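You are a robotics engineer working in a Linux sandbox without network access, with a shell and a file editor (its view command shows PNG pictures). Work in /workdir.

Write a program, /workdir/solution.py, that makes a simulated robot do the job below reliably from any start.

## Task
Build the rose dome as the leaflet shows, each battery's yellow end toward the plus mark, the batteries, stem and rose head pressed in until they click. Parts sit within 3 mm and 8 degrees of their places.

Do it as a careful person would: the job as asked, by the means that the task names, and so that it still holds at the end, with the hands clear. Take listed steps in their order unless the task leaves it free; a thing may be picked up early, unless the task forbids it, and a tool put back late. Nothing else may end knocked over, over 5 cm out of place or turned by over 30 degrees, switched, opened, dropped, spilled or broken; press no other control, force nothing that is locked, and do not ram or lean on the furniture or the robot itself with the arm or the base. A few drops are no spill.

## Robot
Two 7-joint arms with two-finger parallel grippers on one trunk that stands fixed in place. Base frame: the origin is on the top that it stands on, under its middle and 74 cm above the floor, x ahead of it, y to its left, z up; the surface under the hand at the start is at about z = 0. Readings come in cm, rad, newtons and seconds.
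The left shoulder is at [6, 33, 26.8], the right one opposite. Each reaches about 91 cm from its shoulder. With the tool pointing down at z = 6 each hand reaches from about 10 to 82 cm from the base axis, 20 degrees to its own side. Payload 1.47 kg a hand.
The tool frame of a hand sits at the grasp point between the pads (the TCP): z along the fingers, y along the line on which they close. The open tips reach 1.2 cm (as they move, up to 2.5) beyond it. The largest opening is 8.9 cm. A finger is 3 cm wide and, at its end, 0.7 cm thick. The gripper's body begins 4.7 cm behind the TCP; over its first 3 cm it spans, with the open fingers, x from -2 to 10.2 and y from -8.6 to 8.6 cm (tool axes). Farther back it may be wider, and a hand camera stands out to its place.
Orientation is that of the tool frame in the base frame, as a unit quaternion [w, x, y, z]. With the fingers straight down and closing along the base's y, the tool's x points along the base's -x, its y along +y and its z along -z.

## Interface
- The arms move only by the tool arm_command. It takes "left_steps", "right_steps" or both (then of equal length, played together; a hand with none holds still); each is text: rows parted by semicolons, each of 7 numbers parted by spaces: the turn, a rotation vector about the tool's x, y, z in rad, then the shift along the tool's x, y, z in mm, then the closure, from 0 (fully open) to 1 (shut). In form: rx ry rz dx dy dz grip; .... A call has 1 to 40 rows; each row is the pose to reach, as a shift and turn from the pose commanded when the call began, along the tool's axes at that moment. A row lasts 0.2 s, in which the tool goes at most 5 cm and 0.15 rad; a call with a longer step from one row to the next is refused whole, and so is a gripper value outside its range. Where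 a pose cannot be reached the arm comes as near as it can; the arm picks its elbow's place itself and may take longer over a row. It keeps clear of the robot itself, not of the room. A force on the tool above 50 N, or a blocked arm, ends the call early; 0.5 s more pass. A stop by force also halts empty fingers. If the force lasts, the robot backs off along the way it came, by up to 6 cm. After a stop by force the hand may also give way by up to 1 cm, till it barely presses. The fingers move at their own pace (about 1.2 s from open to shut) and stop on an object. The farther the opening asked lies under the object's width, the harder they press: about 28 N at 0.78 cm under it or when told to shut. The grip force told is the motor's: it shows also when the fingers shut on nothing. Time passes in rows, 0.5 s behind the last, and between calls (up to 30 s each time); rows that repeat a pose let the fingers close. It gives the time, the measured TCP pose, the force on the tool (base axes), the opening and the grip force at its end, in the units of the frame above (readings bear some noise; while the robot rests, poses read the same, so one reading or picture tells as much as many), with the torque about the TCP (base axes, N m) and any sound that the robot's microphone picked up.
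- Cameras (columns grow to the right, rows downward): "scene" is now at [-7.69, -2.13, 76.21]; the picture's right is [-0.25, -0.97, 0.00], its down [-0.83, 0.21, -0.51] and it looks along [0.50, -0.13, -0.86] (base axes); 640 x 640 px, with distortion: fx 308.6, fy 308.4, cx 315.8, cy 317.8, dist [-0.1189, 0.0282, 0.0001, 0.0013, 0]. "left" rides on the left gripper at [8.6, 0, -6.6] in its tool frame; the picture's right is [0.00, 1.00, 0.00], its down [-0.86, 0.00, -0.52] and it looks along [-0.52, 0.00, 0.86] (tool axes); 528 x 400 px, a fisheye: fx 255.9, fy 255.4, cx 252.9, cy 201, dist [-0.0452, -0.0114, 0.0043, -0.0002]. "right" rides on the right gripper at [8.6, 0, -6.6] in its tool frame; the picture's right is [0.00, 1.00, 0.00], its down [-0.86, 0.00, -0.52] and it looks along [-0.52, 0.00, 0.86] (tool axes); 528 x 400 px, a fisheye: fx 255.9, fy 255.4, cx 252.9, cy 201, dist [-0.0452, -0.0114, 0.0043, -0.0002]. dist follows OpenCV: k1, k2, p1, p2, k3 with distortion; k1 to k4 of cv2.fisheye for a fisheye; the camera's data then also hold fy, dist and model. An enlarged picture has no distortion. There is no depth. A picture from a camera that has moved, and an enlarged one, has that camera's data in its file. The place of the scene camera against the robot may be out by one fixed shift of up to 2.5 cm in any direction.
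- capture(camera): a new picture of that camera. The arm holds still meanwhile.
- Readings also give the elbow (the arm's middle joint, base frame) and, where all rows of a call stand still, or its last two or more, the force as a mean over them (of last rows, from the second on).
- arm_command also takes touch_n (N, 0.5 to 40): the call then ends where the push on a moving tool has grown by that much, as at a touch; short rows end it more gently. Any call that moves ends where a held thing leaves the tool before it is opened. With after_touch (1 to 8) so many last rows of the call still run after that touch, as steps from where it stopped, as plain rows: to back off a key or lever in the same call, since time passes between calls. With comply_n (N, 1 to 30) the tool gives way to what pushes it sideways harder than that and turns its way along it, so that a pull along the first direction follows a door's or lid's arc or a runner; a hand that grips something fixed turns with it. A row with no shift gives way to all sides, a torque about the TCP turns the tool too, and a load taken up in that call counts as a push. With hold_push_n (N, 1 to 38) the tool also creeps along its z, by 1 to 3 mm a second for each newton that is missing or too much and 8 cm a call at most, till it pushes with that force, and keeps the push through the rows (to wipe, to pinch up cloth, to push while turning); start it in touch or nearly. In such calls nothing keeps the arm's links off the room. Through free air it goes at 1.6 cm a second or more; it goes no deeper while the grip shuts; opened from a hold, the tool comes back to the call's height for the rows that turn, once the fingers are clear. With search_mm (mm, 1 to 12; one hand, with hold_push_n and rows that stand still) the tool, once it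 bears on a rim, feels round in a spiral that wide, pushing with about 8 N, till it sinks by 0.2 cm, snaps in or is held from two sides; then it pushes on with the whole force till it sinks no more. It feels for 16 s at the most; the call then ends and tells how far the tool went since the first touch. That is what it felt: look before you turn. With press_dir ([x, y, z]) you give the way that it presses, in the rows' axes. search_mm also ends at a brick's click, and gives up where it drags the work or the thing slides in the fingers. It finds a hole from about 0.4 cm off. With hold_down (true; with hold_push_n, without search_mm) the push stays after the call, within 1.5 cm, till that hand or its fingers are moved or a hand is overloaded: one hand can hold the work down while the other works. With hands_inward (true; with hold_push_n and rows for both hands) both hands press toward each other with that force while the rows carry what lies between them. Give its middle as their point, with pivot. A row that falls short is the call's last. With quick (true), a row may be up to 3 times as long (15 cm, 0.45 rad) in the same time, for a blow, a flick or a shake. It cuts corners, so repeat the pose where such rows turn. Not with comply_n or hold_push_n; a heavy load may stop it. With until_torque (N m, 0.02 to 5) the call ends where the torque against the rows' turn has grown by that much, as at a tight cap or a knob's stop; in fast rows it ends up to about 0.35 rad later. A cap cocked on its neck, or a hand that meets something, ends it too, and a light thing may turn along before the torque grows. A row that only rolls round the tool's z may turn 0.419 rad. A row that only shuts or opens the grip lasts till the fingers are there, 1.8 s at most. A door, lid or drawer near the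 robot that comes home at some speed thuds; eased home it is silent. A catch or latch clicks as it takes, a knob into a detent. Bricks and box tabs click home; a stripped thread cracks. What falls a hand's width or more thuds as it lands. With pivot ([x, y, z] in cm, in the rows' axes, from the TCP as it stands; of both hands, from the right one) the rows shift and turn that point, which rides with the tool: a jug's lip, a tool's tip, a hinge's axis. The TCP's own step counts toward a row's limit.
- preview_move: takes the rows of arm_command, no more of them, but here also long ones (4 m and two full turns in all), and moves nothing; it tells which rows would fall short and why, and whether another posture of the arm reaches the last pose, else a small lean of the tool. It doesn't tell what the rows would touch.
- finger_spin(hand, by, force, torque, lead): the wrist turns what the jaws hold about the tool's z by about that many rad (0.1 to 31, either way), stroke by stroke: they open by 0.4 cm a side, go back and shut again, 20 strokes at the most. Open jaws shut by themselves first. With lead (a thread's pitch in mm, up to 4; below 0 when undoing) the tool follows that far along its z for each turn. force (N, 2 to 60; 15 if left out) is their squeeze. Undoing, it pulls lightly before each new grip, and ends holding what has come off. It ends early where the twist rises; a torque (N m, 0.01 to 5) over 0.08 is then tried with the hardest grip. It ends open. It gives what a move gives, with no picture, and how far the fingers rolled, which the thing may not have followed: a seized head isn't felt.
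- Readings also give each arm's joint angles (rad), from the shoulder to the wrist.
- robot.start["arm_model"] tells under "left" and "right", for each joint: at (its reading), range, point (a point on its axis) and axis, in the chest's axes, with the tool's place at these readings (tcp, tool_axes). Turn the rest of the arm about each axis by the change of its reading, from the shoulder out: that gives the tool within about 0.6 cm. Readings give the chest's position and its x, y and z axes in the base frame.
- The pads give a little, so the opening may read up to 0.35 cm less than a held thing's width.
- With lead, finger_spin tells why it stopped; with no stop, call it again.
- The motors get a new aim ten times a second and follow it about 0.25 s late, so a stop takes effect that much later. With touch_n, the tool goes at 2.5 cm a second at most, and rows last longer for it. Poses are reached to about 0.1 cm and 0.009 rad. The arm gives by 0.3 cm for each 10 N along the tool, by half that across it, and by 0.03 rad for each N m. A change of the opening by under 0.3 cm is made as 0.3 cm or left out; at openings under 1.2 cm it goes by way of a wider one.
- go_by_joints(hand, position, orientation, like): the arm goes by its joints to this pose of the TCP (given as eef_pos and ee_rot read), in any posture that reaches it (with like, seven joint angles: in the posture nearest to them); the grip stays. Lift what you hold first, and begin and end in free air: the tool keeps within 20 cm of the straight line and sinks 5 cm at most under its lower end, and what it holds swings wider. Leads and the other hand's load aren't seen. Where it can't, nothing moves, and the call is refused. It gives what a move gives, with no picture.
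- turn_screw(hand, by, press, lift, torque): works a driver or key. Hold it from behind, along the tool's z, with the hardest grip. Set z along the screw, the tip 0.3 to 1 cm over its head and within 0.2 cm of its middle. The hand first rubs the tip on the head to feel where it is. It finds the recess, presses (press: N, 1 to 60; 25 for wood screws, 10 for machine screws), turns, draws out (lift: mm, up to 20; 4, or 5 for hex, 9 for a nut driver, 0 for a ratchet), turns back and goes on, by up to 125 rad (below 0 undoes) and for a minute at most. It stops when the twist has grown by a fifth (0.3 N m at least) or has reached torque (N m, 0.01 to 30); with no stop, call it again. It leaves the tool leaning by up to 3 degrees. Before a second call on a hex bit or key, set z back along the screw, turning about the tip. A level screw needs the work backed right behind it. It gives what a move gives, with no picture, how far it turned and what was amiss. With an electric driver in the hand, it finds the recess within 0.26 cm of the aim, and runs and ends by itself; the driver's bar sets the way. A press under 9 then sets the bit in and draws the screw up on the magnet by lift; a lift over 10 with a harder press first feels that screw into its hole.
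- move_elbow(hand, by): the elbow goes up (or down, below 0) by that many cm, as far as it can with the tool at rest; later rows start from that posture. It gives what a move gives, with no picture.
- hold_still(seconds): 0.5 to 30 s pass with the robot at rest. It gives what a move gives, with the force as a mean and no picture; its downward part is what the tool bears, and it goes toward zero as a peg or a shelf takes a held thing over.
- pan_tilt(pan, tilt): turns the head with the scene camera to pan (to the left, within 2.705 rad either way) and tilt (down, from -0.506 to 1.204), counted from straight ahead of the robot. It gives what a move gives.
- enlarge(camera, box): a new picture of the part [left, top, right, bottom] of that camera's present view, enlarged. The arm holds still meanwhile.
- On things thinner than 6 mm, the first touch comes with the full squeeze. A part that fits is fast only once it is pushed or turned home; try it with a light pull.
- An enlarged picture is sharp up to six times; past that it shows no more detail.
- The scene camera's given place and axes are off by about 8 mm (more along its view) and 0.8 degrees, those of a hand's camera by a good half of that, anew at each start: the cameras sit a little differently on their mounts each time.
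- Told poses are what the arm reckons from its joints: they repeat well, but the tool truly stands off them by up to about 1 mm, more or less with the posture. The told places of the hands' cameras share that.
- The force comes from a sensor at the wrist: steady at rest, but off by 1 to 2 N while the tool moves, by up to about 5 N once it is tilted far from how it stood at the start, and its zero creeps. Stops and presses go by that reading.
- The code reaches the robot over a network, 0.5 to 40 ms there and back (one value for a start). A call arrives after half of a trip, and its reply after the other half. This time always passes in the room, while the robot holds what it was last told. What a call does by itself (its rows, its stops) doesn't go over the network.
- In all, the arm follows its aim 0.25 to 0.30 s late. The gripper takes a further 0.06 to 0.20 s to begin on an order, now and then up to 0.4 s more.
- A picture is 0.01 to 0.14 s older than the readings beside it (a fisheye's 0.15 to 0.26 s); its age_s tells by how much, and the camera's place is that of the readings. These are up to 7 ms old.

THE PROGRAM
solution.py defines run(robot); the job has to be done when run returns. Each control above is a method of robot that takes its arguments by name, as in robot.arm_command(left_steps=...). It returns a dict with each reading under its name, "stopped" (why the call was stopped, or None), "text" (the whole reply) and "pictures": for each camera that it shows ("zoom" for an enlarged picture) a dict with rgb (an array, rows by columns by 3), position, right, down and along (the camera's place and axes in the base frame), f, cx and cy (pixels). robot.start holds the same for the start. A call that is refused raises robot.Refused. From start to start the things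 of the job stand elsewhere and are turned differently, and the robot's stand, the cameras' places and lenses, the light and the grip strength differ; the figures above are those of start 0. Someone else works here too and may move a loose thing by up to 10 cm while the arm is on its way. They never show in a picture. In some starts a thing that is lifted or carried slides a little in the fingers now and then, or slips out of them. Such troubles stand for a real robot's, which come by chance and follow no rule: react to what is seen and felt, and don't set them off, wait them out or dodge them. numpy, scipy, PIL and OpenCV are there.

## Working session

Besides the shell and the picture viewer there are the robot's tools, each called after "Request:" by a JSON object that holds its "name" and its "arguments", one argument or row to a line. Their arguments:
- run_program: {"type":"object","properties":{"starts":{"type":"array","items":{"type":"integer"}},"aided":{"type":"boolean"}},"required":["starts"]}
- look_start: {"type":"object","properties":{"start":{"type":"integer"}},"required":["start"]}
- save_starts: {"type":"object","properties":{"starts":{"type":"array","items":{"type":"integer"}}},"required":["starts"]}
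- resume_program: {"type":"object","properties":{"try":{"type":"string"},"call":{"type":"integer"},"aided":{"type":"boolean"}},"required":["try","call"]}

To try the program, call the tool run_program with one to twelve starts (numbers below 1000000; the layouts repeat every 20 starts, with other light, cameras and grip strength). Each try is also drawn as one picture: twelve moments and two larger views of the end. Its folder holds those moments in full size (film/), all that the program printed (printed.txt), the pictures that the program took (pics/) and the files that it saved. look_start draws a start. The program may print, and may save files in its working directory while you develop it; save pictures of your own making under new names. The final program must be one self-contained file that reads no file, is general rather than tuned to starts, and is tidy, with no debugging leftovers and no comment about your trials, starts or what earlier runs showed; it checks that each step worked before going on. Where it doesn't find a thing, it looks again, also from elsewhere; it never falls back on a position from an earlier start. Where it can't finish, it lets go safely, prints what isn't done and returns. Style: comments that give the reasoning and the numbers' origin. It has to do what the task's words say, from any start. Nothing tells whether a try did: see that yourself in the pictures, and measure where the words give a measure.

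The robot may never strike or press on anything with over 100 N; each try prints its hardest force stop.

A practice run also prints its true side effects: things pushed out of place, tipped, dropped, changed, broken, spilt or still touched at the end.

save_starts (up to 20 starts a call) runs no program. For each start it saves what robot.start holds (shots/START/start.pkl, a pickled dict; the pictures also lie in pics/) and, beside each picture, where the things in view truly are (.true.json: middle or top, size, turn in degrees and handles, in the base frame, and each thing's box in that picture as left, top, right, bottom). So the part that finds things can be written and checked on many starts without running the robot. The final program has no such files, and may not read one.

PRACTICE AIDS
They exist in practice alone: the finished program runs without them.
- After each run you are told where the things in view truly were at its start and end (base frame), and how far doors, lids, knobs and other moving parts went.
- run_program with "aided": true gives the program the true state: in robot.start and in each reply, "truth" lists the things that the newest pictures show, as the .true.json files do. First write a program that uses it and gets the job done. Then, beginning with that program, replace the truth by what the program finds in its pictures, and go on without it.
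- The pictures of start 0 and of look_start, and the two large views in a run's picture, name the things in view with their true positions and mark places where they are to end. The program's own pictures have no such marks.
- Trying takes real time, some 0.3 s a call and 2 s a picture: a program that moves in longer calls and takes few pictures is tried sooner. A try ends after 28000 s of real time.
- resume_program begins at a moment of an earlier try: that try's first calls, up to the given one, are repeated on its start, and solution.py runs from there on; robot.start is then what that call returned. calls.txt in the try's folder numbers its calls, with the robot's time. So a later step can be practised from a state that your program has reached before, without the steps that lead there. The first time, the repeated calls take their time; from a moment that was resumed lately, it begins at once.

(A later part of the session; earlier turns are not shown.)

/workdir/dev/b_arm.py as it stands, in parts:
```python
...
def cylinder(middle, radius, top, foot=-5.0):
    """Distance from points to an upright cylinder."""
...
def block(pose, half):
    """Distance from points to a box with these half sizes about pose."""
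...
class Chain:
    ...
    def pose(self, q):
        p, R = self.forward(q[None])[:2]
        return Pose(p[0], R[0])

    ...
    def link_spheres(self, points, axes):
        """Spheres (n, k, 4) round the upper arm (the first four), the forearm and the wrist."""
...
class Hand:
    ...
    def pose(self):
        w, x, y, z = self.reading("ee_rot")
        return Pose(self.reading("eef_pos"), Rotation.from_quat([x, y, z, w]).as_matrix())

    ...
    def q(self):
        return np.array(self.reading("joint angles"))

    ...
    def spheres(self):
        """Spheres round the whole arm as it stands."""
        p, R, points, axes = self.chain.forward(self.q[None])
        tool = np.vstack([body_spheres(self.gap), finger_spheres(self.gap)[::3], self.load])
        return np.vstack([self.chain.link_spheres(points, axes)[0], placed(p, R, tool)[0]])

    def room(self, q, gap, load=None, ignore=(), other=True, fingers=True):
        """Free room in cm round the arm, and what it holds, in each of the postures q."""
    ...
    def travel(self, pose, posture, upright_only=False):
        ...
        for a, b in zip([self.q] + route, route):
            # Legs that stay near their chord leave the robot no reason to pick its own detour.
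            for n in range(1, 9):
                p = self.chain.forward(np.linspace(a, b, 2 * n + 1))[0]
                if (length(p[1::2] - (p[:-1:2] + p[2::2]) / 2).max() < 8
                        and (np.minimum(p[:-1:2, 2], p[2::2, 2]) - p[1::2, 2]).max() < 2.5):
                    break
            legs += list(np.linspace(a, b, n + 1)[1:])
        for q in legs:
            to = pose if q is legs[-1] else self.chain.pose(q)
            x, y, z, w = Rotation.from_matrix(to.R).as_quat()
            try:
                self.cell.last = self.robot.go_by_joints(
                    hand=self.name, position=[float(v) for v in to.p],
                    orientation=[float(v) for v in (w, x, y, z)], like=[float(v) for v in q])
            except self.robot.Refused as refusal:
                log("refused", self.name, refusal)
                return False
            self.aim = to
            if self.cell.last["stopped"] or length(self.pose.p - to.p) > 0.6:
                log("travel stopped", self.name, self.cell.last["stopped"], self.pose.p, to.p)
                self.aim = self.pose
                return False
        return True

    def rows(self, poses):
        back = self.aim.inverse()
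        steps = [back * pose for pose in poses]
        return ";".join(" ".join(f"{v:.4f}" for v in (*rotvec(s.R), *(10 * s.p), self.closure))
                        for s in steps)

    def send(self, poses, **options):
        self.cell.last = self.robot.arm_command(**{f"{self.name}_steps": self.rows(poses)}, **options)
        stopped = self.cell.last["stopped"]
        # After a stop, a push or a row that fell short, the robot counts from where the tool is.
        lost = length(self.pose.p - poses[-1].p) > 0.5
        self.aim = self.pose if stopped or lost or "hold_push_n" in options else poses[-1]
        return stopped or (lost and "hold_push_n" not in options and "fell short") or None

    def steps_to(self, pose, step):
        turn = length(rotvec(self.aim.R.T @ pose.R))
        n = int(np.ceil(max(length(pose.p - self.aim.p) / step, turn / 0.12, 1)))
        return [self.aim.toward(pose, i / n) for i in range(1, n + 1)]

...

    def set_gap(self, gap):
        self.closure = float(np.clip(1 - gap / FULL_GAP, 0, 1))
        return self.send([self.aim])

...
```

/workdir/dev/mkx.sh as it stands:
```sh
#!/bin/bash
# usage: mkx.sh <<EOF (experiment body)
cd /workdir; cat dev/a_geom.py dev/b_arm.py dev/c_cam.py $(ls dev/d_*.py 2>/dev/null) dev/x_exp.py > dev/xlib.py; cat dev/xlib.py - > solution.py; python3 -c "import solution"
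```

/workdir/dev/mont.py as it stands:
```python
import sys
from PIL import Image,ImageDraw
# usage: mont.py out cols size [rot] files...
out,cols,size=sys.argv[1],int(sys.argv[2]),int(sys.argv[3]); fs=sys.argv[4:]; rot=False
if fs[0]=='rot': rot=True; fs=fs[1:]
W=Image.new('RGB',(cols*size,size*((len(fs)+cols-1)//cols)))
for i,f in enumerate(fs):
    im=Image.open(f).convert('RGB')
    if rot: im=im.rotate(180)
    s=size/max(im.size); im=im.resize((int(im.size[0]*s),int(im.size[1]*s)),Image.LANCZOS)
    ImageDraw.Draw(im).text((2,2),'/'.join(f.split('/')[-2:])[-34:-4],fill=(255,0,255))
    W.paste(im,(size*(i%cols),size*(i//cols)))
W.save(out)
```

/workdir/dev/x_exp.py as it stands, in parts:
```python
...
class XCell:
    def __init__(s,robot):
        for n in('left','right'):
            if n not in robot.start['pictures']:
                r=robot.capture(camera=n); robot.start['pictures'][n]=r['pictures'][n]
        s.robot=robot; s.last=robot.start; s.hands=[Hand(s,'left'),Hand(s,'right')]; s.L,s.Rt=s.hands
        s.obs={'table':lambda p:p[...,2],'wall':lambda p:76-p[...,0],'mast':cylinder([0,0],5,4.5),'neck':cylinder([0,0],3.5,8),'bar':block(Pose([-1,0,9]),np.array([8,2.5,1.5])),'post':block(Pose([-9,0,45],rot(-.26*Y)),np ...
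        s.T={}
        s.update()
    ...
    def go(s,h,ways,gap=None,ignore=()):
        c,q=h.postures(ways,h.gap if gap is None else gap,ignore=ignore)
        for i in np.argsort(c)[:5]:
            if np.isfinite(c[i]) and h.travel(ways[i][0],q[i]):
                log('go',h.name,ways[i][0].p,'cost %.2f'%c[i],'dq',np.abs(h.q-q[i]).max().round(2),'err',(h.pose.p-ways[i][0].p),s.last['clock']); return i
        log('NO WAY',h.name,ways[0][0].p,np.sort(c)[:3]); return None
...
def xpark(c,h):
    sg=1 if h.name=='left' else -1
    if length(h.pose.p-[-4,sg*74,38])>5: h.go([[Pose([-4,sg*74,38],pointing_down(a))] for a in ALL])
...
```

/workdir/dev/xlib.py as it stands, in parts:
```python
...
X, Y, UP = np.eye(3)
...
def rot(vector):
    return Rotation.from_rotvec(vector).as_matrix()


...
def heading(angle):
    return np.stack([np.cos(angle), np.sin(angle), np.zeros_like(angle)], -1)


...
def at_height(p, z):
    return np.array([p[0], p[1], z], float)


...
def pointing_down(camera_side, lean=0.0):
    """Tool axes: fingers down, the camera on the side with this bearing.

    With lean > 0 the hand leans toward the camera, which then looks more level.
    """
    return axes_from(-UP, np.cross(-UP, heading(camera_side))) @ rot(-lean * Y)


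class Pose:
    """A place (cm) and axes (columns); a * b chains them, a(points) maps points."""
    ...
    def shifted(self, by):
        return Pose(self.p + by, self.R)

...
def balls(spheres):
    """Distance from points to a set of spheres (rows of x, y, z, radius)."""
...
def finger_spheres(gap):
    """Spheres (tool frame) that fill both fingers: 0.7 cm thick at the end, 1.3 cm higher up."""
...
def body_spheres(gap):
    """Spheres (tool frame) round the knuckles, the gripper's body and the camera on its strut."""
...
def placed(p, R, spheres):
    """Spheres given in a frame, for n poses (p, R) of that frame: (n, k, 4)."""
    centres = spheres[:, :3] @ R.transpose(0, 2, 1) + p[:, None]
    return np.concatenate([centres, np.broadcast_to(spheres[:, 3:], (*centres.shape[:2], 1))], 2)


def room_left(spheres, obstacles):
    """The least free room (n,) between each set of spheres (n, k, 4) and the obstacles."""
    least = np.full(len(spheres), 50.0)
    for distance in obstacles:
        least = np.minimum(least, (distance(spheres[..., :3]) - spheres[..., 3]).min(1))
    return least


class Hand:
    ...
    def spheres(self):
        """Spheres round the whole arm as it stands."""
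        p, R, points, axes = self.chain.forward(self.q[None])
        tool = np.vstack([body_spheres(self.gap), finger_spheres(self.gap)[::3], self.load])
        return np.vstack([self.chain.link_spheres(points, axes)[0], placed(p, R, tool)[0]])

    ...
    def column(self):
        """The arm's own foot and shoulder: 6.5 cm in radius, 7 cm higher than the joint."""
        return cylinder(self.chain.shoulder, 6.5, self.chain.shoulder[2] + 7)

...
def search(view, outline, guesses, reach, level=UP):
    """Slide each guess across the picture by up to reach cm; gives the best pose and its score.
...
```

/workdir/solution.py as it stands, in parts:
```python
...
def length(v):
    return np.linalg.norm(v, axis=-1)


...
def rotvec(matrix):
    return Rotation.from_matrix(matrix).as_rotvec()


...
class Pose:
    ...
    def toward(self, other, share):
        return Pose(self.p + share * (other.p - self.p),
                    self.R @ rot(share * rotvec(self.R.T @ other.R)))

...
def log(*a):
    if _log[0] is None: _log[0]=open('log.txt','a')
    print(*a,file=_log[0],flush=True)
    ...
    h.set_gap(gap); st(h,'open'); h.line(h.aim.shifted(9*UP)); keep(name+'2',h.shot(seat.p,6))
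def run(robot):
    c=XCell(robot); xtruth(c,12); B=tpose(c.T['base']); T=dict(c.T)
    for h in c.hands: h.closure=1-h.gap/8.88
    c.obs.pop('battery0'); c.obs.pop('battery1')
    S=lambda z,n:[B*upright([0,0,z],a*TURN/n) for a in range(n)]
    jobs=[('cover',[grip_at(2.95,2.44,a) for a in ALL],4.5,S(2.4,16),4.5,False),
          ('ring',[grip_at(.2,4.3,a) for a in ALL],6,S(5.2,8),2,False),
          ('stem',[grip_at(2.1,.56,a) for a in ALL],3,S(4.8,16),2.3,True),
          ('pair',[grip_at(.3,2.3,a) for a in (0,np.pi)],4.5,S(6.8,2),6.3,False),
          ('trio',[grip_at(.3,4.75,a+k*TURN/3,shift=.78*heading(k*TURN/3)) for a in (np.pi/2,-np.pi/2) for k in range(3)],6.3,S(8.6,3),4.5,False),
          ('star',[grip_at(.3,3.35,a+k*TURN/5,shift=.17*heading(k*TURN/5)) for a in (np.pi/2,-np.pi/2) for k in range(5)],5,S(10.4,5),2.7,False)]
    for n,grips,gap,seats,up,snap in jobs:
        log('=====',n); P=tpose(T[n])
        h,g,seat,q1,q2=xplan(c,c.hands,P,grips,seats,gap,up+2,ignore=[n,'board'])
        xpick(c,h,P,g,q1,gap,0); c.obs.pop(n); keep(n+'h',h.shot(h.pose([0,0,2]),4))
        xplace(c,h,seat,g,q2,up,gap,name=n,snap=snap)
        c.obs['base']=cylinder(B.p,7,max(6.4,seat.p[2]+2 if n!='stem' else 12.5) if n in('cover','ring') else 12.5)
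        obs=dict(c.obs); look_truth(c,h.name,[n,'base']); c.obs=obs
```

```bash
cd /workdir; python3 - <<'E'
s=open('/workdir/dev/b_arm.py').read()
old=s[s.index("        for q in legs:\n"):s.index("    def rows(self")]
new='''        for q in legs:
            if not self.leg(pose if q is legs[-1] else self.chain.pose(q), q):
                return False
        return True

    def leg(self, pose, posture):
        x, y, z, w = Rotation.from_matrix(pose.R).as_quat()
        try:
            self.cell.last = self.robot.go_by_joints(
                hand=self.name, position=[float(v) for v in pose.p],
                orientation=[float(v) for v in (w, x, y, z)], like=[float(v) for v in posture])
        except self.robot.Refused as refusal:
            log("refused", self.name, refusal, self.pose.p, pose.p, self.q, posture)
            # The tool can still be led along the same way in rows, unless the wrist has to flip.
            if np.abs(posture - self.q)[[2, 4]].max() > 1.5:
                return False
            way = [self.chain.pose(q) for q in np.linspace(self.q, posture, 13)[1:-1]]
            return self.follow(way + [pose], step=4.0, touch_n=None) is None
        self.aim = pose
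        if self.cell.last["stopped"] or length(self.pose.p - pose.p) > 0.6:
            log("travel stopped", self.name, self.cell.last["stopped"], self.pose.p, pose.p)
            self.aim = self.pose
            return False
        return True

'''.replace(", touch_n=None","")
s=s.replace(old,new)
old=s[s.index("    def steps_to(self"):s.index("    def set_gap(")]
new='''    def follow(self, way, step=2.5, **options):
        """Move through these poses, at most step cm a row; gives why it stopped early, or None."""
        poses = []
        for a, b in zip([self.aim] + way, way):
            turn = length(rotvec(a.R.T @ b.R))
            n = int(np.ceil(max(length(b.p - a.p) / step, turn / 0.12, 1)))
            poses += [a.toward(b, i / n) for i in range(1, n + 1)]
        for i in range(0, len(poses), 40):
            stopped = self.send(poses[i:i + 40], **options)
            if stopped:
                return stopped
        return None

    def line(self, pose, step=2.5, **options):
        return self.follow([pose], step, **options)

'''
s=s.replace(old,new)
open('/workdir/dev/b_arm.py','w').write(s)
t=open('/workdir/solution.py').read(); open('/tmp/body.py','w').write(t[t.index('def run(robot)'):])
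E
dev/mkx.sh < /tmp/body.py
```

```text
(no output)
```

Request:
{"name": "resume_program", "arguments": {
  "try": "013_start12",
  "call": 69,
  "aided": true
}}

```text
start 12: the program crashed; ended at 101 s after 10 calls; force stops 0; side effects: rd moss is still touched; picture: runs/016_start12/film.png
truly, at the start (base frame, cm): marble dome base middle [23.3, -11.5, 3.2], turned -33.0 degrees; moss cover middle [28.0, -29.6, 2.0], turned 85.0 degrees; light ring middle [52.2, 5.1, 0.6], turned 32.0 degrees; large leaf pair middle [43.2, 26.8, 1.9], turned -110.0 degrees; small leaf trio middle [39.5, 9.9, 0.9], turned -174.0 degrees; sepal star middle [40.8, -6.4, 0.6], turned -170.0 degrees; clear dome middle [43.8, -21.6, 10.4], turned 104.0 degrees; satin bow middle [18.9, -43.7, 1.4], turned 53.0 degrees; battery middle [17.5, 4.8, 0.7], turned 174.0 degrees; battery middle [36.1, 4.0, 0.7], turned -179.0 degrees; rose stem middle [50.1, 38.5, 5.1], turned -79.0 degrees; silk rose head middle [28.9, 28.4, 2.0], turned 141.0 degrees; peg board middle [47.8, 29.4, 1.4], turned -79.0 degrees; battery rest middle [28.3, 9.5, 0.6], turned -90.0 degrees; leaflet middle [67.5, -9.4, 13.3], turned -92.0 degrees
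truly, at the end (base frame, cm): marble dome base middle [23.3, -11.5, 3.2], turned -33.0 degrees; moss cover middle [21.2, -25.6, 15.5], turned 103.0 degrees; light ring middle [52.2, 5.1, 0.6], turned 32.0 degrees; large leaf pair middle [43.2, 26.8, 1.9], turned -110.0 degrees; small leaf trio middle [39.5, 9.9, 0.9], turned -174.0 degrees; sepal star middle [40.8, -6.4, 0.6], turned -170.0 degrees; clear dome middle [43.8, -21.6, 10.4], turned 104.0 degrees; satin bow middle [18.9, -43.7, 1.4], turned 53.0 degrees; battery middle [24.9, -9.1, 3.4], turned -33.0 degrees; battery middle [21.7, -13.9, 3.4], turned -33.0 degrees; rose stem middle [50.1, 38.5, 5.1], turned -79.0 degrees; silk rose head middle [28.9, 28.4, 2.0], turned 141.0 degrees; battery rest middle [28.3, 9.5, 0.6], turned -90.0 degrees
Traceback (most recent call last):
  File "solution.py", line 940, in run
    xplace(c,h,seat,g,q2,up,gap,name=n,snap=snap)
    ~~~~~~^^^^^^^^^^^^^^^^^^^^^^^^^^^^^^^^^^^^^^^
  File "solution.py", line 916, in xplace
    assert h.travel(T.shifted((up+2)*UP),q2,True); keep(name+'0',h.shot(seat.p+up*UP,6))
           ~~~~~~~~^^^^^^^^^^^^^^^^^^^^^^^^^^^^^^
AssertionError
```

```bash
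cd /workdir; d=$(ls -d runs/* | tail -1); cut -c1-260 $d/log.txt | grep -v '^down\|^lifted'; python3 dev/mont.py /tmp/m.png 6 300 rot $(ls -tr $d/*.png | grep -v film)
```

```text
===== cover
plan 0.19868530754303182 left
closed p [ 28.03 -29.59   5.48] gap 2.32 ff 27.6 F [-0.4  0.   0.7] M [0.05, -0.05, 0.01] stop  {}
refused left it found no way there; nothing moved [ 27.98 -29.56  15.41] [ 18.248 -22.935  20.071] [ 1.22   0.759  0.023  1.159 -0.019  1.227  0.761] [ 1.278  0.369  0.092  1.64  -0.038  1.138  1.356]
```

```bash
cd /workdir; python3 - <<'E'
s=open('/workdir/dev/b_arm.py').read()
s=s.replace('''        self.aim = self.pose if stopped or lost or "hold_push_n"''','''        if lost and not stopped and "hold_push_n" not in options:
            log("LOST", self.pose.p, poses[-1].p, self.q, self.room(self.q[None], self.gap), self.cell.last["text"][-300:])
        if stopped and "as much as was asked" not in stopped:
            log("STOP", self.pose.p, poses[-1].p, self.q, self.room(self.q[None], self.gap), stopped)
        self.aim = self.pose if stopped or lost or "hold_push_n"''')
open('/workdir/dev/b_arm.py','w').write(s)
E
dev/mkx.sh < /tmp/body.py
```

```text
(no output)
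```

Request:
{"name": "resume_program", "arguments": {
  "try": "013_start12",
  "call": 69,
  "aided": true
}}

```text
start 12: the program crashed; ended at 101 s after 10 calls; force stops 0; side effects: rd moss is still touched; picture: runs/017_start12/film.png
truly, at the start (base frame, cm): marble dome base middle [23.3, -11.5, 3.2], turned -33.0 degrees; moss cover middle [28.0, -29.6, 2.0], turned 85.0 degrees; light ring middle [52.2, 5.1, 0.6], turned 32.0 degrees; large leaf pair middle [43.2, 26.8, 1.9], turned -110.0 degrees; small leaf trio middle [39.5, 9.9, 0.9], turned -174.0 degrees; sepal star middle [40.8, -6.4, 0.6], turned -170.0 degrees; clear dome middle [43.8, -21.6, 10.4], turned 104.0 degrees; satin bow middle [18.9, -43.7, 1.4], turned 53.0 degrees; battery middle [17.5, 4.8, 0.7], turned 174.0 degrees; battery middle [36.1, 4.0, 0.7], turned -179.0 degrees; rose stem middle [50.1, 38.5, 5.1], turned -79.0 degrees; silk rose head middle [28.9, 28.4, 2.0], turned 141.0 degrees; peg board middle [47.8, 29.4, 1.4], turned -79.0 degrees; battery rest middle [28.3, 9.5, 0.6], turned -90.0 degrees; leaflet middle [67.5, -9.4, 13.3], turned -92.0 degrees
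truly, at the end (base frame, cm): marble dome base middle [23.3, -11.5, 3.2], turned -33.0 degrees; moss cover middle [21.0, -25.3, 15.6], turned 103.0 degrees; light ring middle [52.2, 5.1, 0.6], turned 32.0 degrees; large leaf pair middle [43.2, 26.8, 1.9], turned -110.0 degrees; small leaf trio middle [39.5, 9.9, 0.9], turned -174.0 degrees; sepal star middle [40.8, -6.4, 0.6], turned -170.0 degrees; clear dome middle [43.8, -21.6, 10.4], turned 104.0 degrees; satin bow middle [18.9, -43.7, 1.4], turned 53.0 degrees; battery middle [24.9, -9.1, 3.4], turned -33.0 degrees; battery middle [21.7, -13.9, 3.4], turned -33.0 degrees; rose stem middle [50.1, 38.5, 5.1], turned -79.0 degrees; silk rose head middle [28.9, 28.4, 2.0], turned 141.0 degrees; battery rest middle [28.3, 9.5, 0.6], turned -90.0 degrees
Traceback (most recent call last):
  File "solution.py", line 944, in run
    xplace(c,h,seat,g,q2,up,gap,name=n,snap=snap)
    ~~~~~~^^^^^^^^^^^^^^^^^^^^^^^^^^^^^^^^^^^^^^^
  File "solution.py", line 920, in xplace
    assert h.travel(T.shifted((up+2)*UP),q2,True); keep(name+'0',h.shot(seat.p+up*UP,6))
           ~~~~~~~~^^^^^^^^^^^^^^^^^^^^^^^^^^^^^^
AssertionError
```

```bash
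cd /workdir; d=$(ls -d runs/* | tail -1); cut -c1-460 $d/log.txt | grep -v '^down\|^lifted'; python3 dev/mont.py /tmp/m.png 2 600 $d/film/*1[01]*.png; ls $d/film
```

```text
===== cover
plan 0.19868530754303182 left
closed p [ 28.01 -29.59   5.42] gap 2.32 ff 27.6 F [-0.3 -0.2  0.6] M [0.06, -0.04, 0.0] stop  {}
refused left it found no way there; nothing moved [ 28.   -29.57  15.42] [ 18.279 -22.943  20.101] [ 1.223  0.756  0.016  1.162 -0.01   1.223  0.759] [ 1.278  0.366  0.09   1.645 -0.034  1.132  1.355]
LOST [ 21.07 -25.3   19.05] [ 18.279 -22.943  20.101] [ 1.33   0.475 -0.017  1.511  0.016  1.152  1.152] [3.619] 
right_joint angles: [-1.695, -0.173, -0.099, 1.791, -0.021, 1.527, -1.4]
right_elbow: [5.49, -32.99, 56.6]
left joints allow a turn about the tool's z of: [0.0, -0.349]
chest position: [-0.0, -0.0, 26.8]
chest axes: [[1.0, 0.0, 0.0], [0.0, 1.0, 0.0], [0.0, 0.0, 1.0]]
head pan, tilt: [-0.183, 1.066]
00_89s.png
01_89s.png
02_94s.png
03_94s.png
04_94s.png
05_94s.png
06_101s.png
07_101s.png
08_101s.png
09_101s.png
10_101s.png
11_101s.png
```

```bash
cd /workdir; dev/mkx.sh <<'E'
import re
def run(robot):
    c=XCell(robot); L,R=c.hands
    xpark(c,R); L.go([[Pose([30,-5,32],pointing_down(0.))]])
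    for tgt,name in (([6,-33],'col'),([0,0],'mast')):
      for z in (4,12,22,32):
        for b in ((.5,1.1) if name=='col' else (-.6,0,.8)):
          for side in (0,1.57,3.14):
            d=heading(b); Rr=pointing_down(b+np.pi+side) if side<3 else pointing_down(b)
            P=lambda r:Pose(at_height(tgt,z)+r*d,Rr)
            rs=np.arange(30,2,-1.)
            poses=[L.aim.toward(P(30),.5).shifted(UP*0),P(30)]+[P(r) for r in rs[1:]]
            try: t=robot.preview_move(left_steps=L.rows(poses))['text']
            except robot.Refused as e: log('ref',e); continue
            m=re.search(r'row (\d+)',t)
            if not m: log(name,z,b,side,'all ok'); continue
            k=int(m.group(1))
            if k<=2: log(name,z,b,side,'early',t[:100]); continue
            r=rs[k-2]+.5; p=P(r)
            sp=placed(p.p[None],p.R[None],np.vstack([body_spheres(8.88),finger_spheres(8.88)]))
            obs=[R.column(),balls(R.spheres())] if name=='col' else [c.obs[k] for k in('mast','neck','bar','post')]
            log(name,z,b,side,'r',r,'room',[round(float(room_left(sp,[o])[0]),1) for o in obs],t[t.index('row '+str(k)):][:90].replace('\n',' '))
E
```

```text
(no output)
```

Request:
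{"name": "run_program", "arguments": {
  "starts": [12],
  "aided": true
}}

```text
start 12: the program ran to its end; ended at 12 s after 63 calls; force stops 0; side effects: none; picture: runs/018_start12/film.png
truly, at the start (base frame, cm): marble dome base middle [23.3, -11.5, 3.2], turned -33.0 degrees; moss cover middle [28.0, -29.6, 2.0], turned 85.0 degrees; light ring middle [52.2, 5.1, 0.6], turned 32.0 degrees; large leaf pair middle [43.2, 26.8, 1.9], turned -110.0 degrees; small leaf trio middle [39.5, 9.9, 0.9], turned -174.0 degrees; sepal star middle [40.8, -6.4, 0.6], turned -170.0 degrees; clear dome middle [43.8, -21.6, 10.4], turned 104.0 degrees; satin bow middle [18.9, -43.7, 1.4], turned 53.0 degrees; battery middle [17.5, 4.8, 0.7], turned 174.0 degrees; battery middle [36.1, 4.0, 0.7], turned -179.0 degrees; rose stem middle [50.1, 38.5, 5.1], turned -79.0 degrees; silk rose head middle [28.9, 28.4, 2.0], turned 141.0 degrees; peg board middle [47.8, 29.4, 1.4], turned -79.0 degrees; battery rest middle [28.3, 9.5, 0.6], turned -90.0 degrees; leaflet middle [67.5, -9.4, 13.3], turned -92.0 degrees
truly, at the end (base frame, cm): marble dome base middle [23.3, -11.5, 3.2], turned -33.0 degrees; moss cover middle [28.0, -29.6, 2.0], turned 85.0 degrees; light ring middle [52.2, 5.1, 0.6], turned 32.0 degrees; large leaf pair middle [43.2, 26.8, 1.9], turned -110.0 degrees; small leaf trio middle [39.5, 9.9, 0.9], turned -174.0 degrees; sepal star middle [40.8, -6.4, 0.6], turned -170.0 degrees; clear dome middle [43.8, -21.6, 10.4], turned 104.0 degrees; satin bow middle [18.9, -43.7, 1.4], turned 53.0 degrees; battery middle [17.5, 4.8, 0.7], turned 174.0 degrees; battery middle [36.1, 4.0, 0.7], turned -179.0 degrees; rose stem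 middle [50.1, 38.5, 5.1], turned -79.0 degrees; silk rose head middle [28.9, 28.4, 2.0], turned 141.0 degrees; battery rest middle [28.3, 9.5, 0.6], turned -90.0 degrees; leaflet middle [67.5, -9.4, 13.3], turned -92.0 degrees
```

```bash
cd /workdir; d=$(ls -d runs/* | tail -1); cut -c1-125 $d/log.txt
```

```text
col 4 0.5 0 r 17.5 room [-0.8, 9.5] row 15, 16, 17, 18, 19, 20, 21, 22, 23, 24, 25, 26, 27, 28, 29 (row 15: the arm would mee
col 4 0.5 1.57 r 15.5 room [-0.1, 8.0] row 17, 18, 19, 20, 21, 22, 23, 24, 25, 26, 27, 28, 29 (row 17: the arm would meet the
col 4 0.5 3.14 r 14.5 room [0.9, 7.3] row 18, 19, 20, 21, 22, 23, 24, 25, 26, 27, 28, 29 (row 18: the arm would meet the othe
col 4 1.1 0 r 16.5 room [-1.8, 8.4] row 16, 17, 18, 19, 20, 21, 22, 23, 24, 25, 26, 27, 28, 29 (row 16: the arm would meet th
col 4 1.1 1.57 r 14.5 room [-1.1, 6.9] row 18, 19, 20, 21, 22, 23, 24, 25, 26, 27, 28, 29 (row 18: the arm would meet the rob
col 4 1.1 3.14 r 11.5 room [-2.1, 5.0] row 21, 22, 23, 24, 25, 26, 27, 28, 29 (row 21: the arm would meet the robot's body; s
col 12 0.5 0 r 17.5 room [-0.8, 5.6] row 15, 16, 17, 18, 19, 20, 21, 22, 23, 24, 25, 26, 27, 28, 29 (row 15: the arm would me
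col 12 0.5 1.57 r 16.5 room [0.9, 4.7] row 16, 17, 18, 19, 20, 21, 22, 23, 24, 25, 26, 27, 28, 29 (row 16: the arm would meet
col 12 0.5 3.14 r 16.5 room [2.9, 4.7] row 16, 17, 18, 19, 20, 21, 22, 23, 24, 25, 26, 27, 28, 29 (row 16: the arm would meet
col 12 1.1 0 r 17.5 room [-0.8, 5.2] row 15, 16, 17, 18, 19, 20, 21, 22, 23, 24, 25, 26, 27, 28, 29 (row 15: the arm would me
col 12 1.1 1.57 r 15.5 room [-0.1, 3.3] row 17, 18, 19, 20, 21, 22, 23, 24, 25, 26, 27, 28, 29 (row 17: the arm would meet th
col 12 1.1 3.14 r 13.5 room [-0.1, 1.5] row 19, 20, 21, 22, 23, 24, 25, 26, 27, 28, 29 (row 19: the arm would meet the other 
col 22 0.5 0 r 21.5 room [3.2, 2.8] row 11, 12, 13, 14, 15, 16, 17, 18, 19, 20, 21, 22, 23, 24, 25, 26, 27, 28, 29 (row 11: t
col 22 0.5 1.57 r 18.5 room [2.9, 3.0] row 14, 15, 16, 17, 18, 19, 20, 21, 22, 23, 24, 25, 26, 27, 28, 29 (row 14: the arm wo
col 22 0.5 3.14 r 17.5 room [3.9, 2.8] row 15, 16, 17, 18, 19, 20, 21, 22, 23, 24, 25, 26, 27, 28, 29 (row 15: the arm would 
col 22 1.1 0 r 16.5 room [-1.8, -2.1] row 16, 17, 18, 19, 20, 21, 22, 23, 24, 25, 26, 27, 28, 29 (row 16: the arm would meet 
col 22 1.1 1.57 r 14.5 room [-1.1, -0.6] row 18, 19, 20, 21, 22, 23, 24, 25, 26, 27, 28, 29 (row 18: the arm would meet the o
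col 22 1.1 3.14 r 14.5 room [0.9, -0.6] row 18, 19, 20, 21, 22, 23, 24, 25, 26, 27, 28, 29 (row 18: the arm would meet the ot
col 32 0.5 0 r 22.5 room [6.4, 2.4] row 10, 11, 12, 13, 14, 15, 16, 17, 18, 19, 20, 21, 22, 23, 24, 25, 26, 27, 28, 29 (row 1
col 32 0.5 1.57 r 21.5 room [7.2, 4.3] row 11, 12, 13, 14, 15, 16, 17, 18, 19, 20, 21, 22, 23, 24, 25, 26, 27, 28, 29 (row 11
col 32 0.5 3.14 r 17.5 room [7.9, 2.1] row 15, 16, 17, 18, 19, 20, 21, 22, 23, 24, 25, 26, 27, 28, 29 (row 15: the arm would 
col 32 1.1 0 r 19.5 room [4.5, -1.5] row 13, 14, 15, 16, 17, 18, 19, 20, 21, 22, 23, 24, 25, 26, 27, 28, 29 (row 13: the arm 
col 32 1.1 1.57 r 17.5 room [3.6, -0.5] row 15, 16, 17, 18, 19, 20, 21, 22, 23, 24, 25, 26, 27, 28, 29 (row 15: the arm would
col 32 1.1 3.14 r 14.5 room [6.4, -1.9] row 18, 19, 20, 21, 22, 23, 24, 25, 26, 27, 28, 29 (row 18: the arm would meet the ot
mast 4 -0.6 0 early left hand would fall short: row 2, 3, 4, 5, 6, 7, 8, 9, 10, 11, 12, 13, 14, 15, 16, 17, 18, 19, 20, 
mast 4 -0.6 1.57 r 11.5 room [0.8, 0.3, -1.7, -1.1] row 21, 22, 23, 24, 25, 26, 27, 28, 29 (row 21: the arm would meet the ro
mast 4 -0.6 3.14 r 6.5 room [1.8, 1.4, -2.3, -2.8] row 26, 27, 28, 29 (row 26: the arm would meet the robot's body; short by 
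mast 4 0 0 early left hand would fall short: row 2, 3, 4, 5, 6, 7, 8, 9, 10, 11, 12, 13, 14, 15, 16, 17, 18, 19, 20, 
mast 4 0 1.57 r 10.5 room [-0.2, -0.7, -2.1, -1.4] row 22, 23, 24, 25, 26, 27, 28, 29 (row 22: the arm would meet the robot's
mast 4 0 3.14 r 6.5 room [1.8, 1.4, -2.3, -2.4] row 26, 27, 28, 29 (row 26: the arm would meet the robot's body; short by 0.9
mast 4 0.8 0 r 12.5 room [4.7, 1.2, -1.3, -2.2] row 20, 21, 22, 23, 24, 25, 26, 27, 28, 29 (row 20: the arm would meet the ro
mast 4 0.8 1.57 r 11.5 room [0.8, 0.3, -1.3, -0.8] row 21, 22, 23, 24, 25, 26, 27, 28, 29 (row 21: the arm would meet the rob
mast 4 0.8 3.14 r 6.5 room [1.8, 1.4, -2.3, -3.0] row 26, 27, 28, 29 (row 26: the arm would meet the robot's body; short by 1
mast 12 -0.6 0 early left hand would fall short: row 2, 3, 4, 5, 6, 7, 8, 9, 10, 11, 12, 13, 14, 15, 16, 17, 18, 19, 20, 
mast 12 -0.6 1.57 r 8.5 room [6.3, 2.8, 0.3, -1.5] row 24, 25, 26, 27, 28, 29 (row 24: the arm would meet the robot's body; s
mast 12 -0.6 3.14 r 4.5 room [6.3, 3.6, 0.3, -2.3] row 28, 29 (row 28: the arm would meet the robot's body; short by 1.3 cm a
mast 12 0 0 early left hand would fall short: row 2, 3, 4, 5, 6, 7, 8, 9, 10, 11, 12, 13, 14, 15, 16, 17, 18, 19, 20, 
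mast 12 0 1.57 r 8.5 room [6.3, 2.8, 0.3, -1.3] row 24, 25, 26, 27, 28, 29 (row 24: the arm would meet the robot's body; shor
mast 12 0 3.14 r 4.5 room [6.3, 3.6, 2.0, -2.3] row 28, 29 (row 28: the arm would meet the robot's body; short by 0.9 cm and 
mast 12 0.8 0 r 10.5 room [8.2, 7.3, 2.7, -2.0] row 22, 23, 24, 25, 26, 27, 28, 29 (row 22: the arm would meet the robot's bo
mast 12 0.8 1.57 r 8.5 room [6.3, 2.8, 0.3, -1.6] row 24, 25, 26, 27, 28, 29 (row 24: the arm would meet the robot's body; sh
mast 12 0.8 3.14 r 5.5 room [6.4, 3.9, 0.3, -1.7] row 27, 28, 29 (row 27: the arm would meet the robot's body; short by 0.6 c
mast 22 -0.6 0 early left hand would fall short: row 2, 3, 4, 5, 6, 7, 8, 9, 10, 11, 12, 13, 14, 15, 16, 17, 18, 19, 20, 
mast 22 -0.6 1.57 r 4.5 room [16.3, 12.8, 10.3, -2.0] row 28, 29 (row 28: the arm would meet the robot's body; short by 1.0 c
mast 22 -0.6 3.14 all ok
mast 22 0 0 early left hand would fall short: row 2, 3, 4, 5, 6, 7, 8, 9, 10, 11, 12, 13, 14, 15, 16, 17, 18, 19, 20, 
mast 22 0 1.57 r 5.5 room [16.3, 12.8, 10.3, -1.6] row 27, 28, 29 (row 27: the arm would meet the robot's body; short by 0.7 
mast 22 0 3.14 all ok
mast 22 0.8 0 all ok
mast 22 0.8 1.57 r 4.5 room [16.3, 12.8, 10.3, -1.6] row 28, 29 (row 28: the arm would meet the robot's body; short by 1.1 cm
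mast 22 0.8 3.14 all ok
mast 32 -0.6 0 early left hand would fall short: row 2, 3, 4, 5, 6, 7, 8, 9, 10, 11, 12, 13, 14, 15, 16, 17, 18, 19, 20, 
mast 32 -0.6 1.57 all ok
mast 32 -0.6 3.14 all ok
mast 32 0 0 early left hand would fall short: row 2, 3, 4, 5, 6, 7, 8, 9, 10, 11, 12, 13, 14, 15, 16, 17, 18, 19, 20, 
mast 32 0 1.57 all ok
mast 32 0 3.14 all ok
mast 32 0.8 0 all ok
mast 32 0.8 1.57 all ok
mast 32 0.8 3.14 all ok
```

```bash
cd /workdir; python3 - <<'E'
s=open('/workdir/dev/b_arm.py').read()
s=s.replace('''        return np.vstack([self.chain.link_spheres(points, axes)[0], placed(p, R, tool)[0]])
''','''        arm = np.vstack([self.chain.link_spheres(points, axes)[0], [*self.chain.shoulder, 7.5]])
        return np.vstack([arm + [0, 0, 0, 2.5], placed(p, R, tool)[0] + [0, 0, 0, 1.0]])
''').replace('''"""Spheres round the whole arm as it stands."""''','''"""Spheres round the whole arm as it stands, with the margin that the robot keeps between arms."""''')
open('/workdir/dev/b_arm.py','w').write(s)
s=open('/workdir/dev/x_exp.py').read()
s=s.replace("'mast':cylinder([0,0],5,4.5),'neck':cylinder([0,0],3.5,8),'bar':block(Pose([-1,0,9]),np.array([8,2.5,1.5])),'post':block(Pose([-9,0,45],rot(-.26*Y)),np.array([2.5,2,37]))","'mast':cylinder([0,0],5,4.5),'neck':cylinder([0,0],3.5,8),'bar':block(Pose([-1,0,8.7]),np.array([7,1.8,1.2])),'post':block(Pose([-9.5,0,45],rot(-.26*Y)),np.array([1.2,1,37]))")
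open('/workdir/dev/x_exp.py','w').write(s)
E
dev/mkx.sh < /tmp/body.py
```

```text
(no output)
```

Request:
{"name": "resume_program", "arguments": {
  "try": "013_start12",
  "call": 69,
  "aided": true
}}

```text
start 12: the program ran to its end; ended at 236 s after 113 calls; force stops 0; side effects: none; picture: runs/019_start12/film.png
truly, at the start (base frame, cm): marble dome base middle [23.3, -11.5, 3.2], turned -33.0 degrees; moss cover middle [28.0, -29.6, 2.0], turned 85.0 degrees; light ring middle [52.2, 5.1, 0.6], turned 32.0 degrees; large leaf pair middle [43.2, 26.8, 1.9], turned -110.0 degrees; small leaf trio middle [39.5, 9.9, 0.9], turned -174.0 degrees; sepal star middle [40.8, -6.4, 0.6], turned -170.0 degrees; clear dome middle [43.8, -21.6, 10.4], turned 104.0 degrees; satin bow middle [18.9, -43.7, 1.4], turned 53.0 degrees; battery middle [17.5, 4.8, 0.7], turned 174.0 degrees; battery middle [36.1, 4.0, 0.7], turned -179.0 degrees; rose stem middle [50.1, 38.5, 5.1], turned -79.0 degrees; silk rose head middle [28.9, 28.4, 2.0], turned 141.0 degrees; peg board middle [47.8, 29.4, 1.4], turned -79.0 degrees; battery rest middle [28.3, 9.5, 0.6], turned -90.0 degrees; leaflet middle [67.5, -9.4, 13.3], turned -92.0 degrees
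truly, at the end (base frame, cm): marble dome base middle [23.3, -11.5, 3.2], turned -33.0 degrees; moss cover middle [23.3, -11.5, 4.4], turned 102.0 degrees; light ring middle [23.3, -11.5, 5.8], turned -33.0 degrees; large leaf pair middle [23.3, -11.6, 7.8], turned 143.0 degrees; small leaf trio middle [22.8, -11.8, 9.5], turned -157.0 degrees; sepal star middle [23.3, -11.4, 11.0], turned 111.0 degrees; clear dome middle [43.8, -21.6, 10.4], turned 104.0 degrees; satin bow middle [18.9, -43.7, 1.4], turned 53.0 degrees; rose stem middle [23.3, -11.5, 8.7], turned -169.0 degrees; silk rose head middle [28.9, 28.4, 2.0], turned 141.0 degrees; battery rest middle [28.3, 9.5, 0.6], turned -90.0 degrees
```

```bash
cd /workdir; d=$(ls -d runs/* | tail -1); cut -c1-260 $d/log.txt | grep -v '^down\|^lifted'; python3 dev/mont.py /tmp/m.png 6 300 rot $(ls -tr $d/*.png | grep -v film)
```

```text
===== cover
plan 0.19868530754303182 left
closed p [ 27.99 -29.6    5.45] gap 2.32 ff 27.6 F [-0.1  0.   0.5] M [0.03, 0.0, 0.01] stop  {}
touch p [ 23.3  -11.51   7.86] gap 2.32 ff 28.0 F [-0.4 -0.1  0.4] M [-0.01, -0.05, 0.01] stop stopped in row 16 (left hand): the force on the tool changed by as much as  {}
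above seat [ 0.    -0.01   0.019]
open p [ 23.3  -11.51   7.86] gap 4.52 ff 0.1 F [-0.4  0.   0.3] M [0.0, -0.06, 0.01] stop  {}
   TRUTH marble dome base [23.3, -11.5, 3.2] -33.0 0 [0.0, 6.4]
   TRUTH moss cover [23.3, -11.5, 4.4] 102.0 0 [2.4, 6.4]
===== ring
plan 0.28788785404105455 left
closed p [52.25  5.05  2.56] gap 4.26 ff 27.7 F [-0.3 -0.2  0.5] M [0.03, -0.05, 0.01] stop  {}
touch p [ 23.32 -11.6    7.74] gap 4.26 ff 27.1 F [-0.8  0.4  1.8] M [0.02, -0.07, 0.0] stop stopped in row 8 (left hand): the force on the tool changed by as much as w {}
above seat [ 0.02  -0.1   -0.016]
open p [ 23.34 -11.5    7.71] gap 5.97 ff 0.1 F [-0.7 -0.1  0.2] M [0.02, -0.1, 0.01] stop  {}
   TRUTH marble dome base [23.3, -11.5, 3.2] -33.0 0 [0.0, 6.4]
   TRUTH light ring [23.3, -11.5, 5.8] -33.0 0 [5.2, 6.3]
===== stem
plan 0.22150890084659897 left
closed p [50.05 38.47  5.74] gap 0.61 ff 27.4 F [-0.4 -0.3 -0.1] M [0.05, -0.07, 0.01] stop  {}
touch p [ 23.27 -11.51   9.47] gap 0.61 ff 27.3 F [-0.2  0.1  0.9] M [-0.03, -0.02, 0.01] stop stopped in row 9 (left hand): the force on the tool changed by as much as w {}
above seat [-0.03  -0.01   0.105]
   press aim [-0.048  0.047 -0.045] at [-0.02  -0.02   0.095] F [-0.5  0.6  3.9] M [0.0, -0.02, 0.01] 0.61 None None
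   press aim [-0.072  0.104 -0.195] at [-0.01  -0.02   0.095] F [-0.7  1.3  5.8] M [0.03, 0.01, 0.01] 0.61 None None
   press aim [-0.099  0.167 -0.345] at [-0.02   0.     0.095] F [-0.1  0.4  6.2] M [-0.02, -0.04, 0.01] 0.61 None None
   press aim [-0.12   0.222 -0.495] at [-0.02   0.     0.085] F [-0.7  1.8  9.9] M [0.05, -0.02, 0.02] 0.61 None None
   press aim [-0.146  0.291 -0.645] at [-0.02   0.01   0.085] F [-1.2  1.4 11.2] M [0.05, 0.0, 0.01] 0.61 None None
   press aim [-0.178  0.356 -0.795] at [-0.03   0.01   0.075] F [-0.6  2.6 14.7] M [0.1, -0.01, 0.02] 0.61 None None
   press aim [-0.204  0.432 -0.945] at [-0.03   0.02   0.075] F [-0.8  1.8 15.7] M [0.08, 0.01, 0.01] 0.61 None None
   press aim [-0.232  0.501 -1.095] at [-0.09   0.05   0.015] F [-1.6  1.2 17.5] M [0.1, 0.01, 0.02] 0.61 None snap
relaxed p [ 23.22 -11.48   9.38] gap 0.61 ff 27.0 F [-0.1 -0.8  0.6] M [-0.03, -0.07, 0.03] stop  {}
open p [ 23.22 -11.48   9.37] gap 3.0 ff 0.0 F [-0.2  0.   0.4] M [0.02, -0.03, 0.02] stop  {}
   TRUTH marble dome base [23.3, -11.5, 3.2] -33.0 0 [0.0, 6.4]
   TRUTH rose stem [23.3, -11.5, 8.7] -169.0 0 [4.8, 12.5]
===== pair
plan 0.24045677387130432 left
closed p [43.26 26.81  3.82] gap 2.05 ff 28.3 F [-0.4  0.  -0.1] M [0.01, -0.06, 0.02] stop  {}
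touch p [ 23.31 -11.46   9.62] gap 2.05 ff 27.5 F [-0.1 -0.7  0.4] M [0.07, -0.04, 0.02] stop stopped in row 23 (left hand): the force on the tool changed by as much as  {}
above seat [0.01  0.04  0.026]
open p [ 23.3  -11.46   9.61] gap 4.52 ff 0.0 F [-0.3 -0.2 -0.1] M [0.04, -0.04, 0.01] stop  {}
   TRUTH marble dome base [23.3, -11.5, 3.2] -33.0 0 [0.0, 6.4]
   TRUTH large leaf pair [23.2, -11.5, 7.8] 143.0 0 [6.8, 8.7]
===== trio
plan 0.2557969131974053 left
closed p [39.81 10.57  2.6 ] gap 4.9 ff 28.0 F [-0.6 -0.1  0.3] M [0.03, -0.09, 0.01] stop  {}
touch p [ 23.42 -10.66  15.1 ] gap 4.9 ff 27.4 F [-0.4 -0.4  0.7] M [0.03, -0.04, 0.01] stop stopped in row 4 (left hand): the force on the tool changed by as much as w {}
above seat [0.079 0.061 3.901]
STOP [ 22.88 -10.77  11.17] [ 23.42 -10.66  15.1 ] [ 1.038  0.155  0.164  2.218 -0.031  0.761  1.166] [-3.638] stopped in row 3 (left hand): it sank and bears again, or is held from two sides; the commanded pose is now the measured one
search p [ 22.88 -10.77  11.17] gap 4.86 ff 26.6 F [ 0.  -0.2  1. ] M [0.02, 0.02, 0.02] stop stopped in row 3 (left hand): it sank and bears again, or is held from two  {'the left tool went since the first touch': [-0.58, -0.02, -3.95]}
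above seat [-0.461 -0.049 -0.029]
touch p [ 22.89 -10.8   11.17] gap 4.86 ff 26.0 F [ 0.  -0.3  0.5] M [0.05, 0.02, 0.02] stop stopped in row 1 (left hand): the force on the tool changed by as much as w {}
above seat [-0.451 -0.079 -0.029]
open p [ 22.89 -10.8   11.17] gap 6.31 ff 0.0 F [ 0.1 -0.3 -0.3] M [0.06, 0.02, 0.01] stop  {}
   TRUTH marble dome base [23.3, -11.5, 3.2] -33.0 0 [0.0, 6.4]
   TRUTH small leaf trio [22.8, -11.7, 9.5] -157.0 0 [8.6, 10.4]
===== star
plan 0.5567016806375421 left
closed p [41.01 -6.45  2.77] gap 3.46 ff 28.2 F [ 0.  -0.3  0.2] M [0.05, 0.01, 0.02] stop  {}
touch p [ 23.24 -11.66  13.18] gap 3.46 ff 27.7 F [-0.3  0.   0.5] M [0.06, 0.0, 0.01] stop stopped in row 10 (left hand): the force on the tool changed by as much as  {}
above seat [-0.016  0.004  0.035]
open p [ 23.24 -11.66  13.17] gap 5.02 ff 0.1 F [-0.1 -0.3 -0.2] M [0.05, -0.02, 0.01] stop  {}
   TRUTH marble dome base [23.3, -11.5, 3.2] -33.0 0 [0.0, 6.4]
   TRUTH sepal star [23.3, -11.4, 11.0] 111.0 0 [10.4, 11.6]
```

View /tmp/m.png

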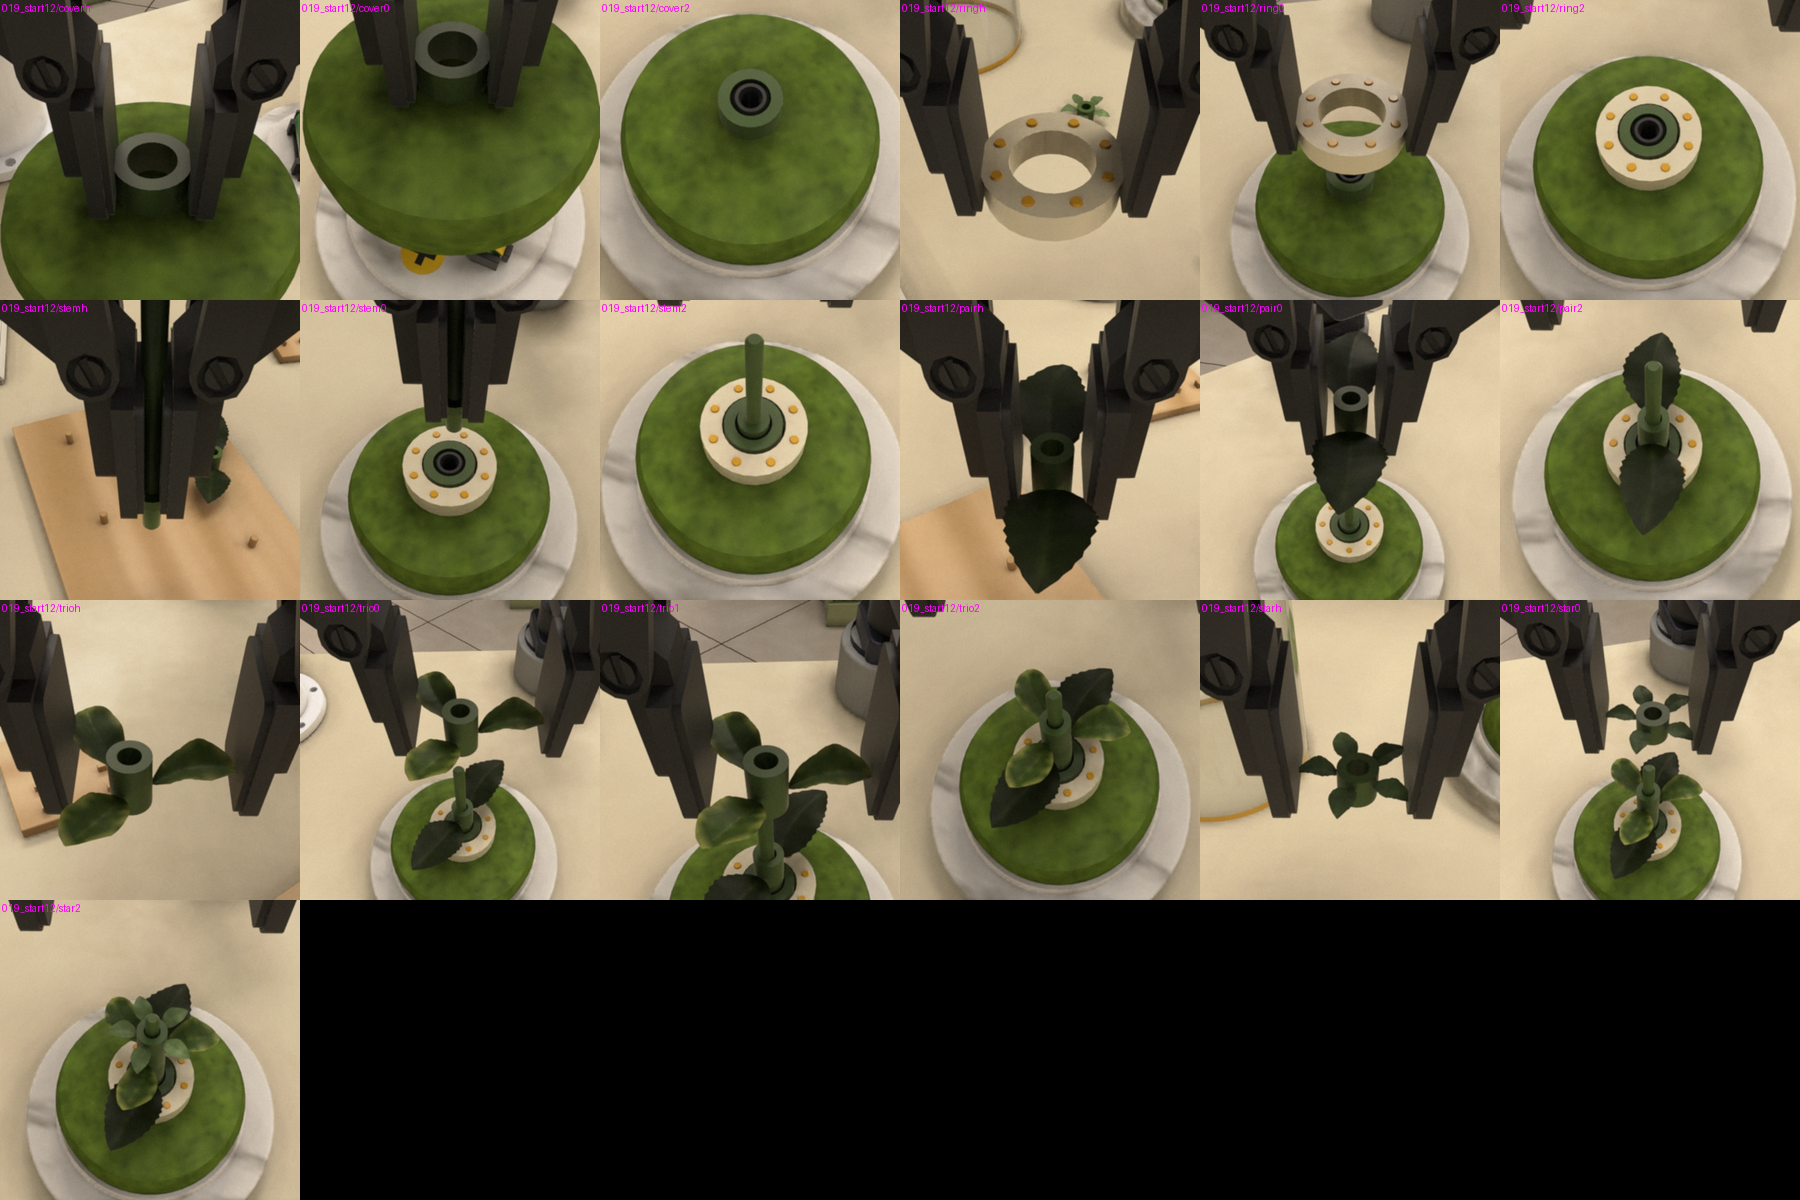

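```bash
cd /workdir; ls runs/006_start2/*head* runs/007_start10/*head*; python3 dev/mont.py /tmp/m.png 3 480 rot runs/006_start2/*head*.png runs/007_start10/*head*.png; wc -l runs/019_start12/calls.txt; tail -1 runs/019_start12/calls.txt
```

```text
runs/006_start2/head_s.pkl
runs/006_start2/head_s.png
runs/006_start2/head_t.pkl
runs/006_start2/head_t.png
runs/007_start10/head_0.pkl
runs/007_start10/head_0.png
runs/007_start10/head_1.pkl
runs/007_start10/head_1.png
runs/007_start10/head_2.pkl
runs/007_start10/head_2.png
182 runs/019_start12/calls.txt
182 236.4 s capture
```

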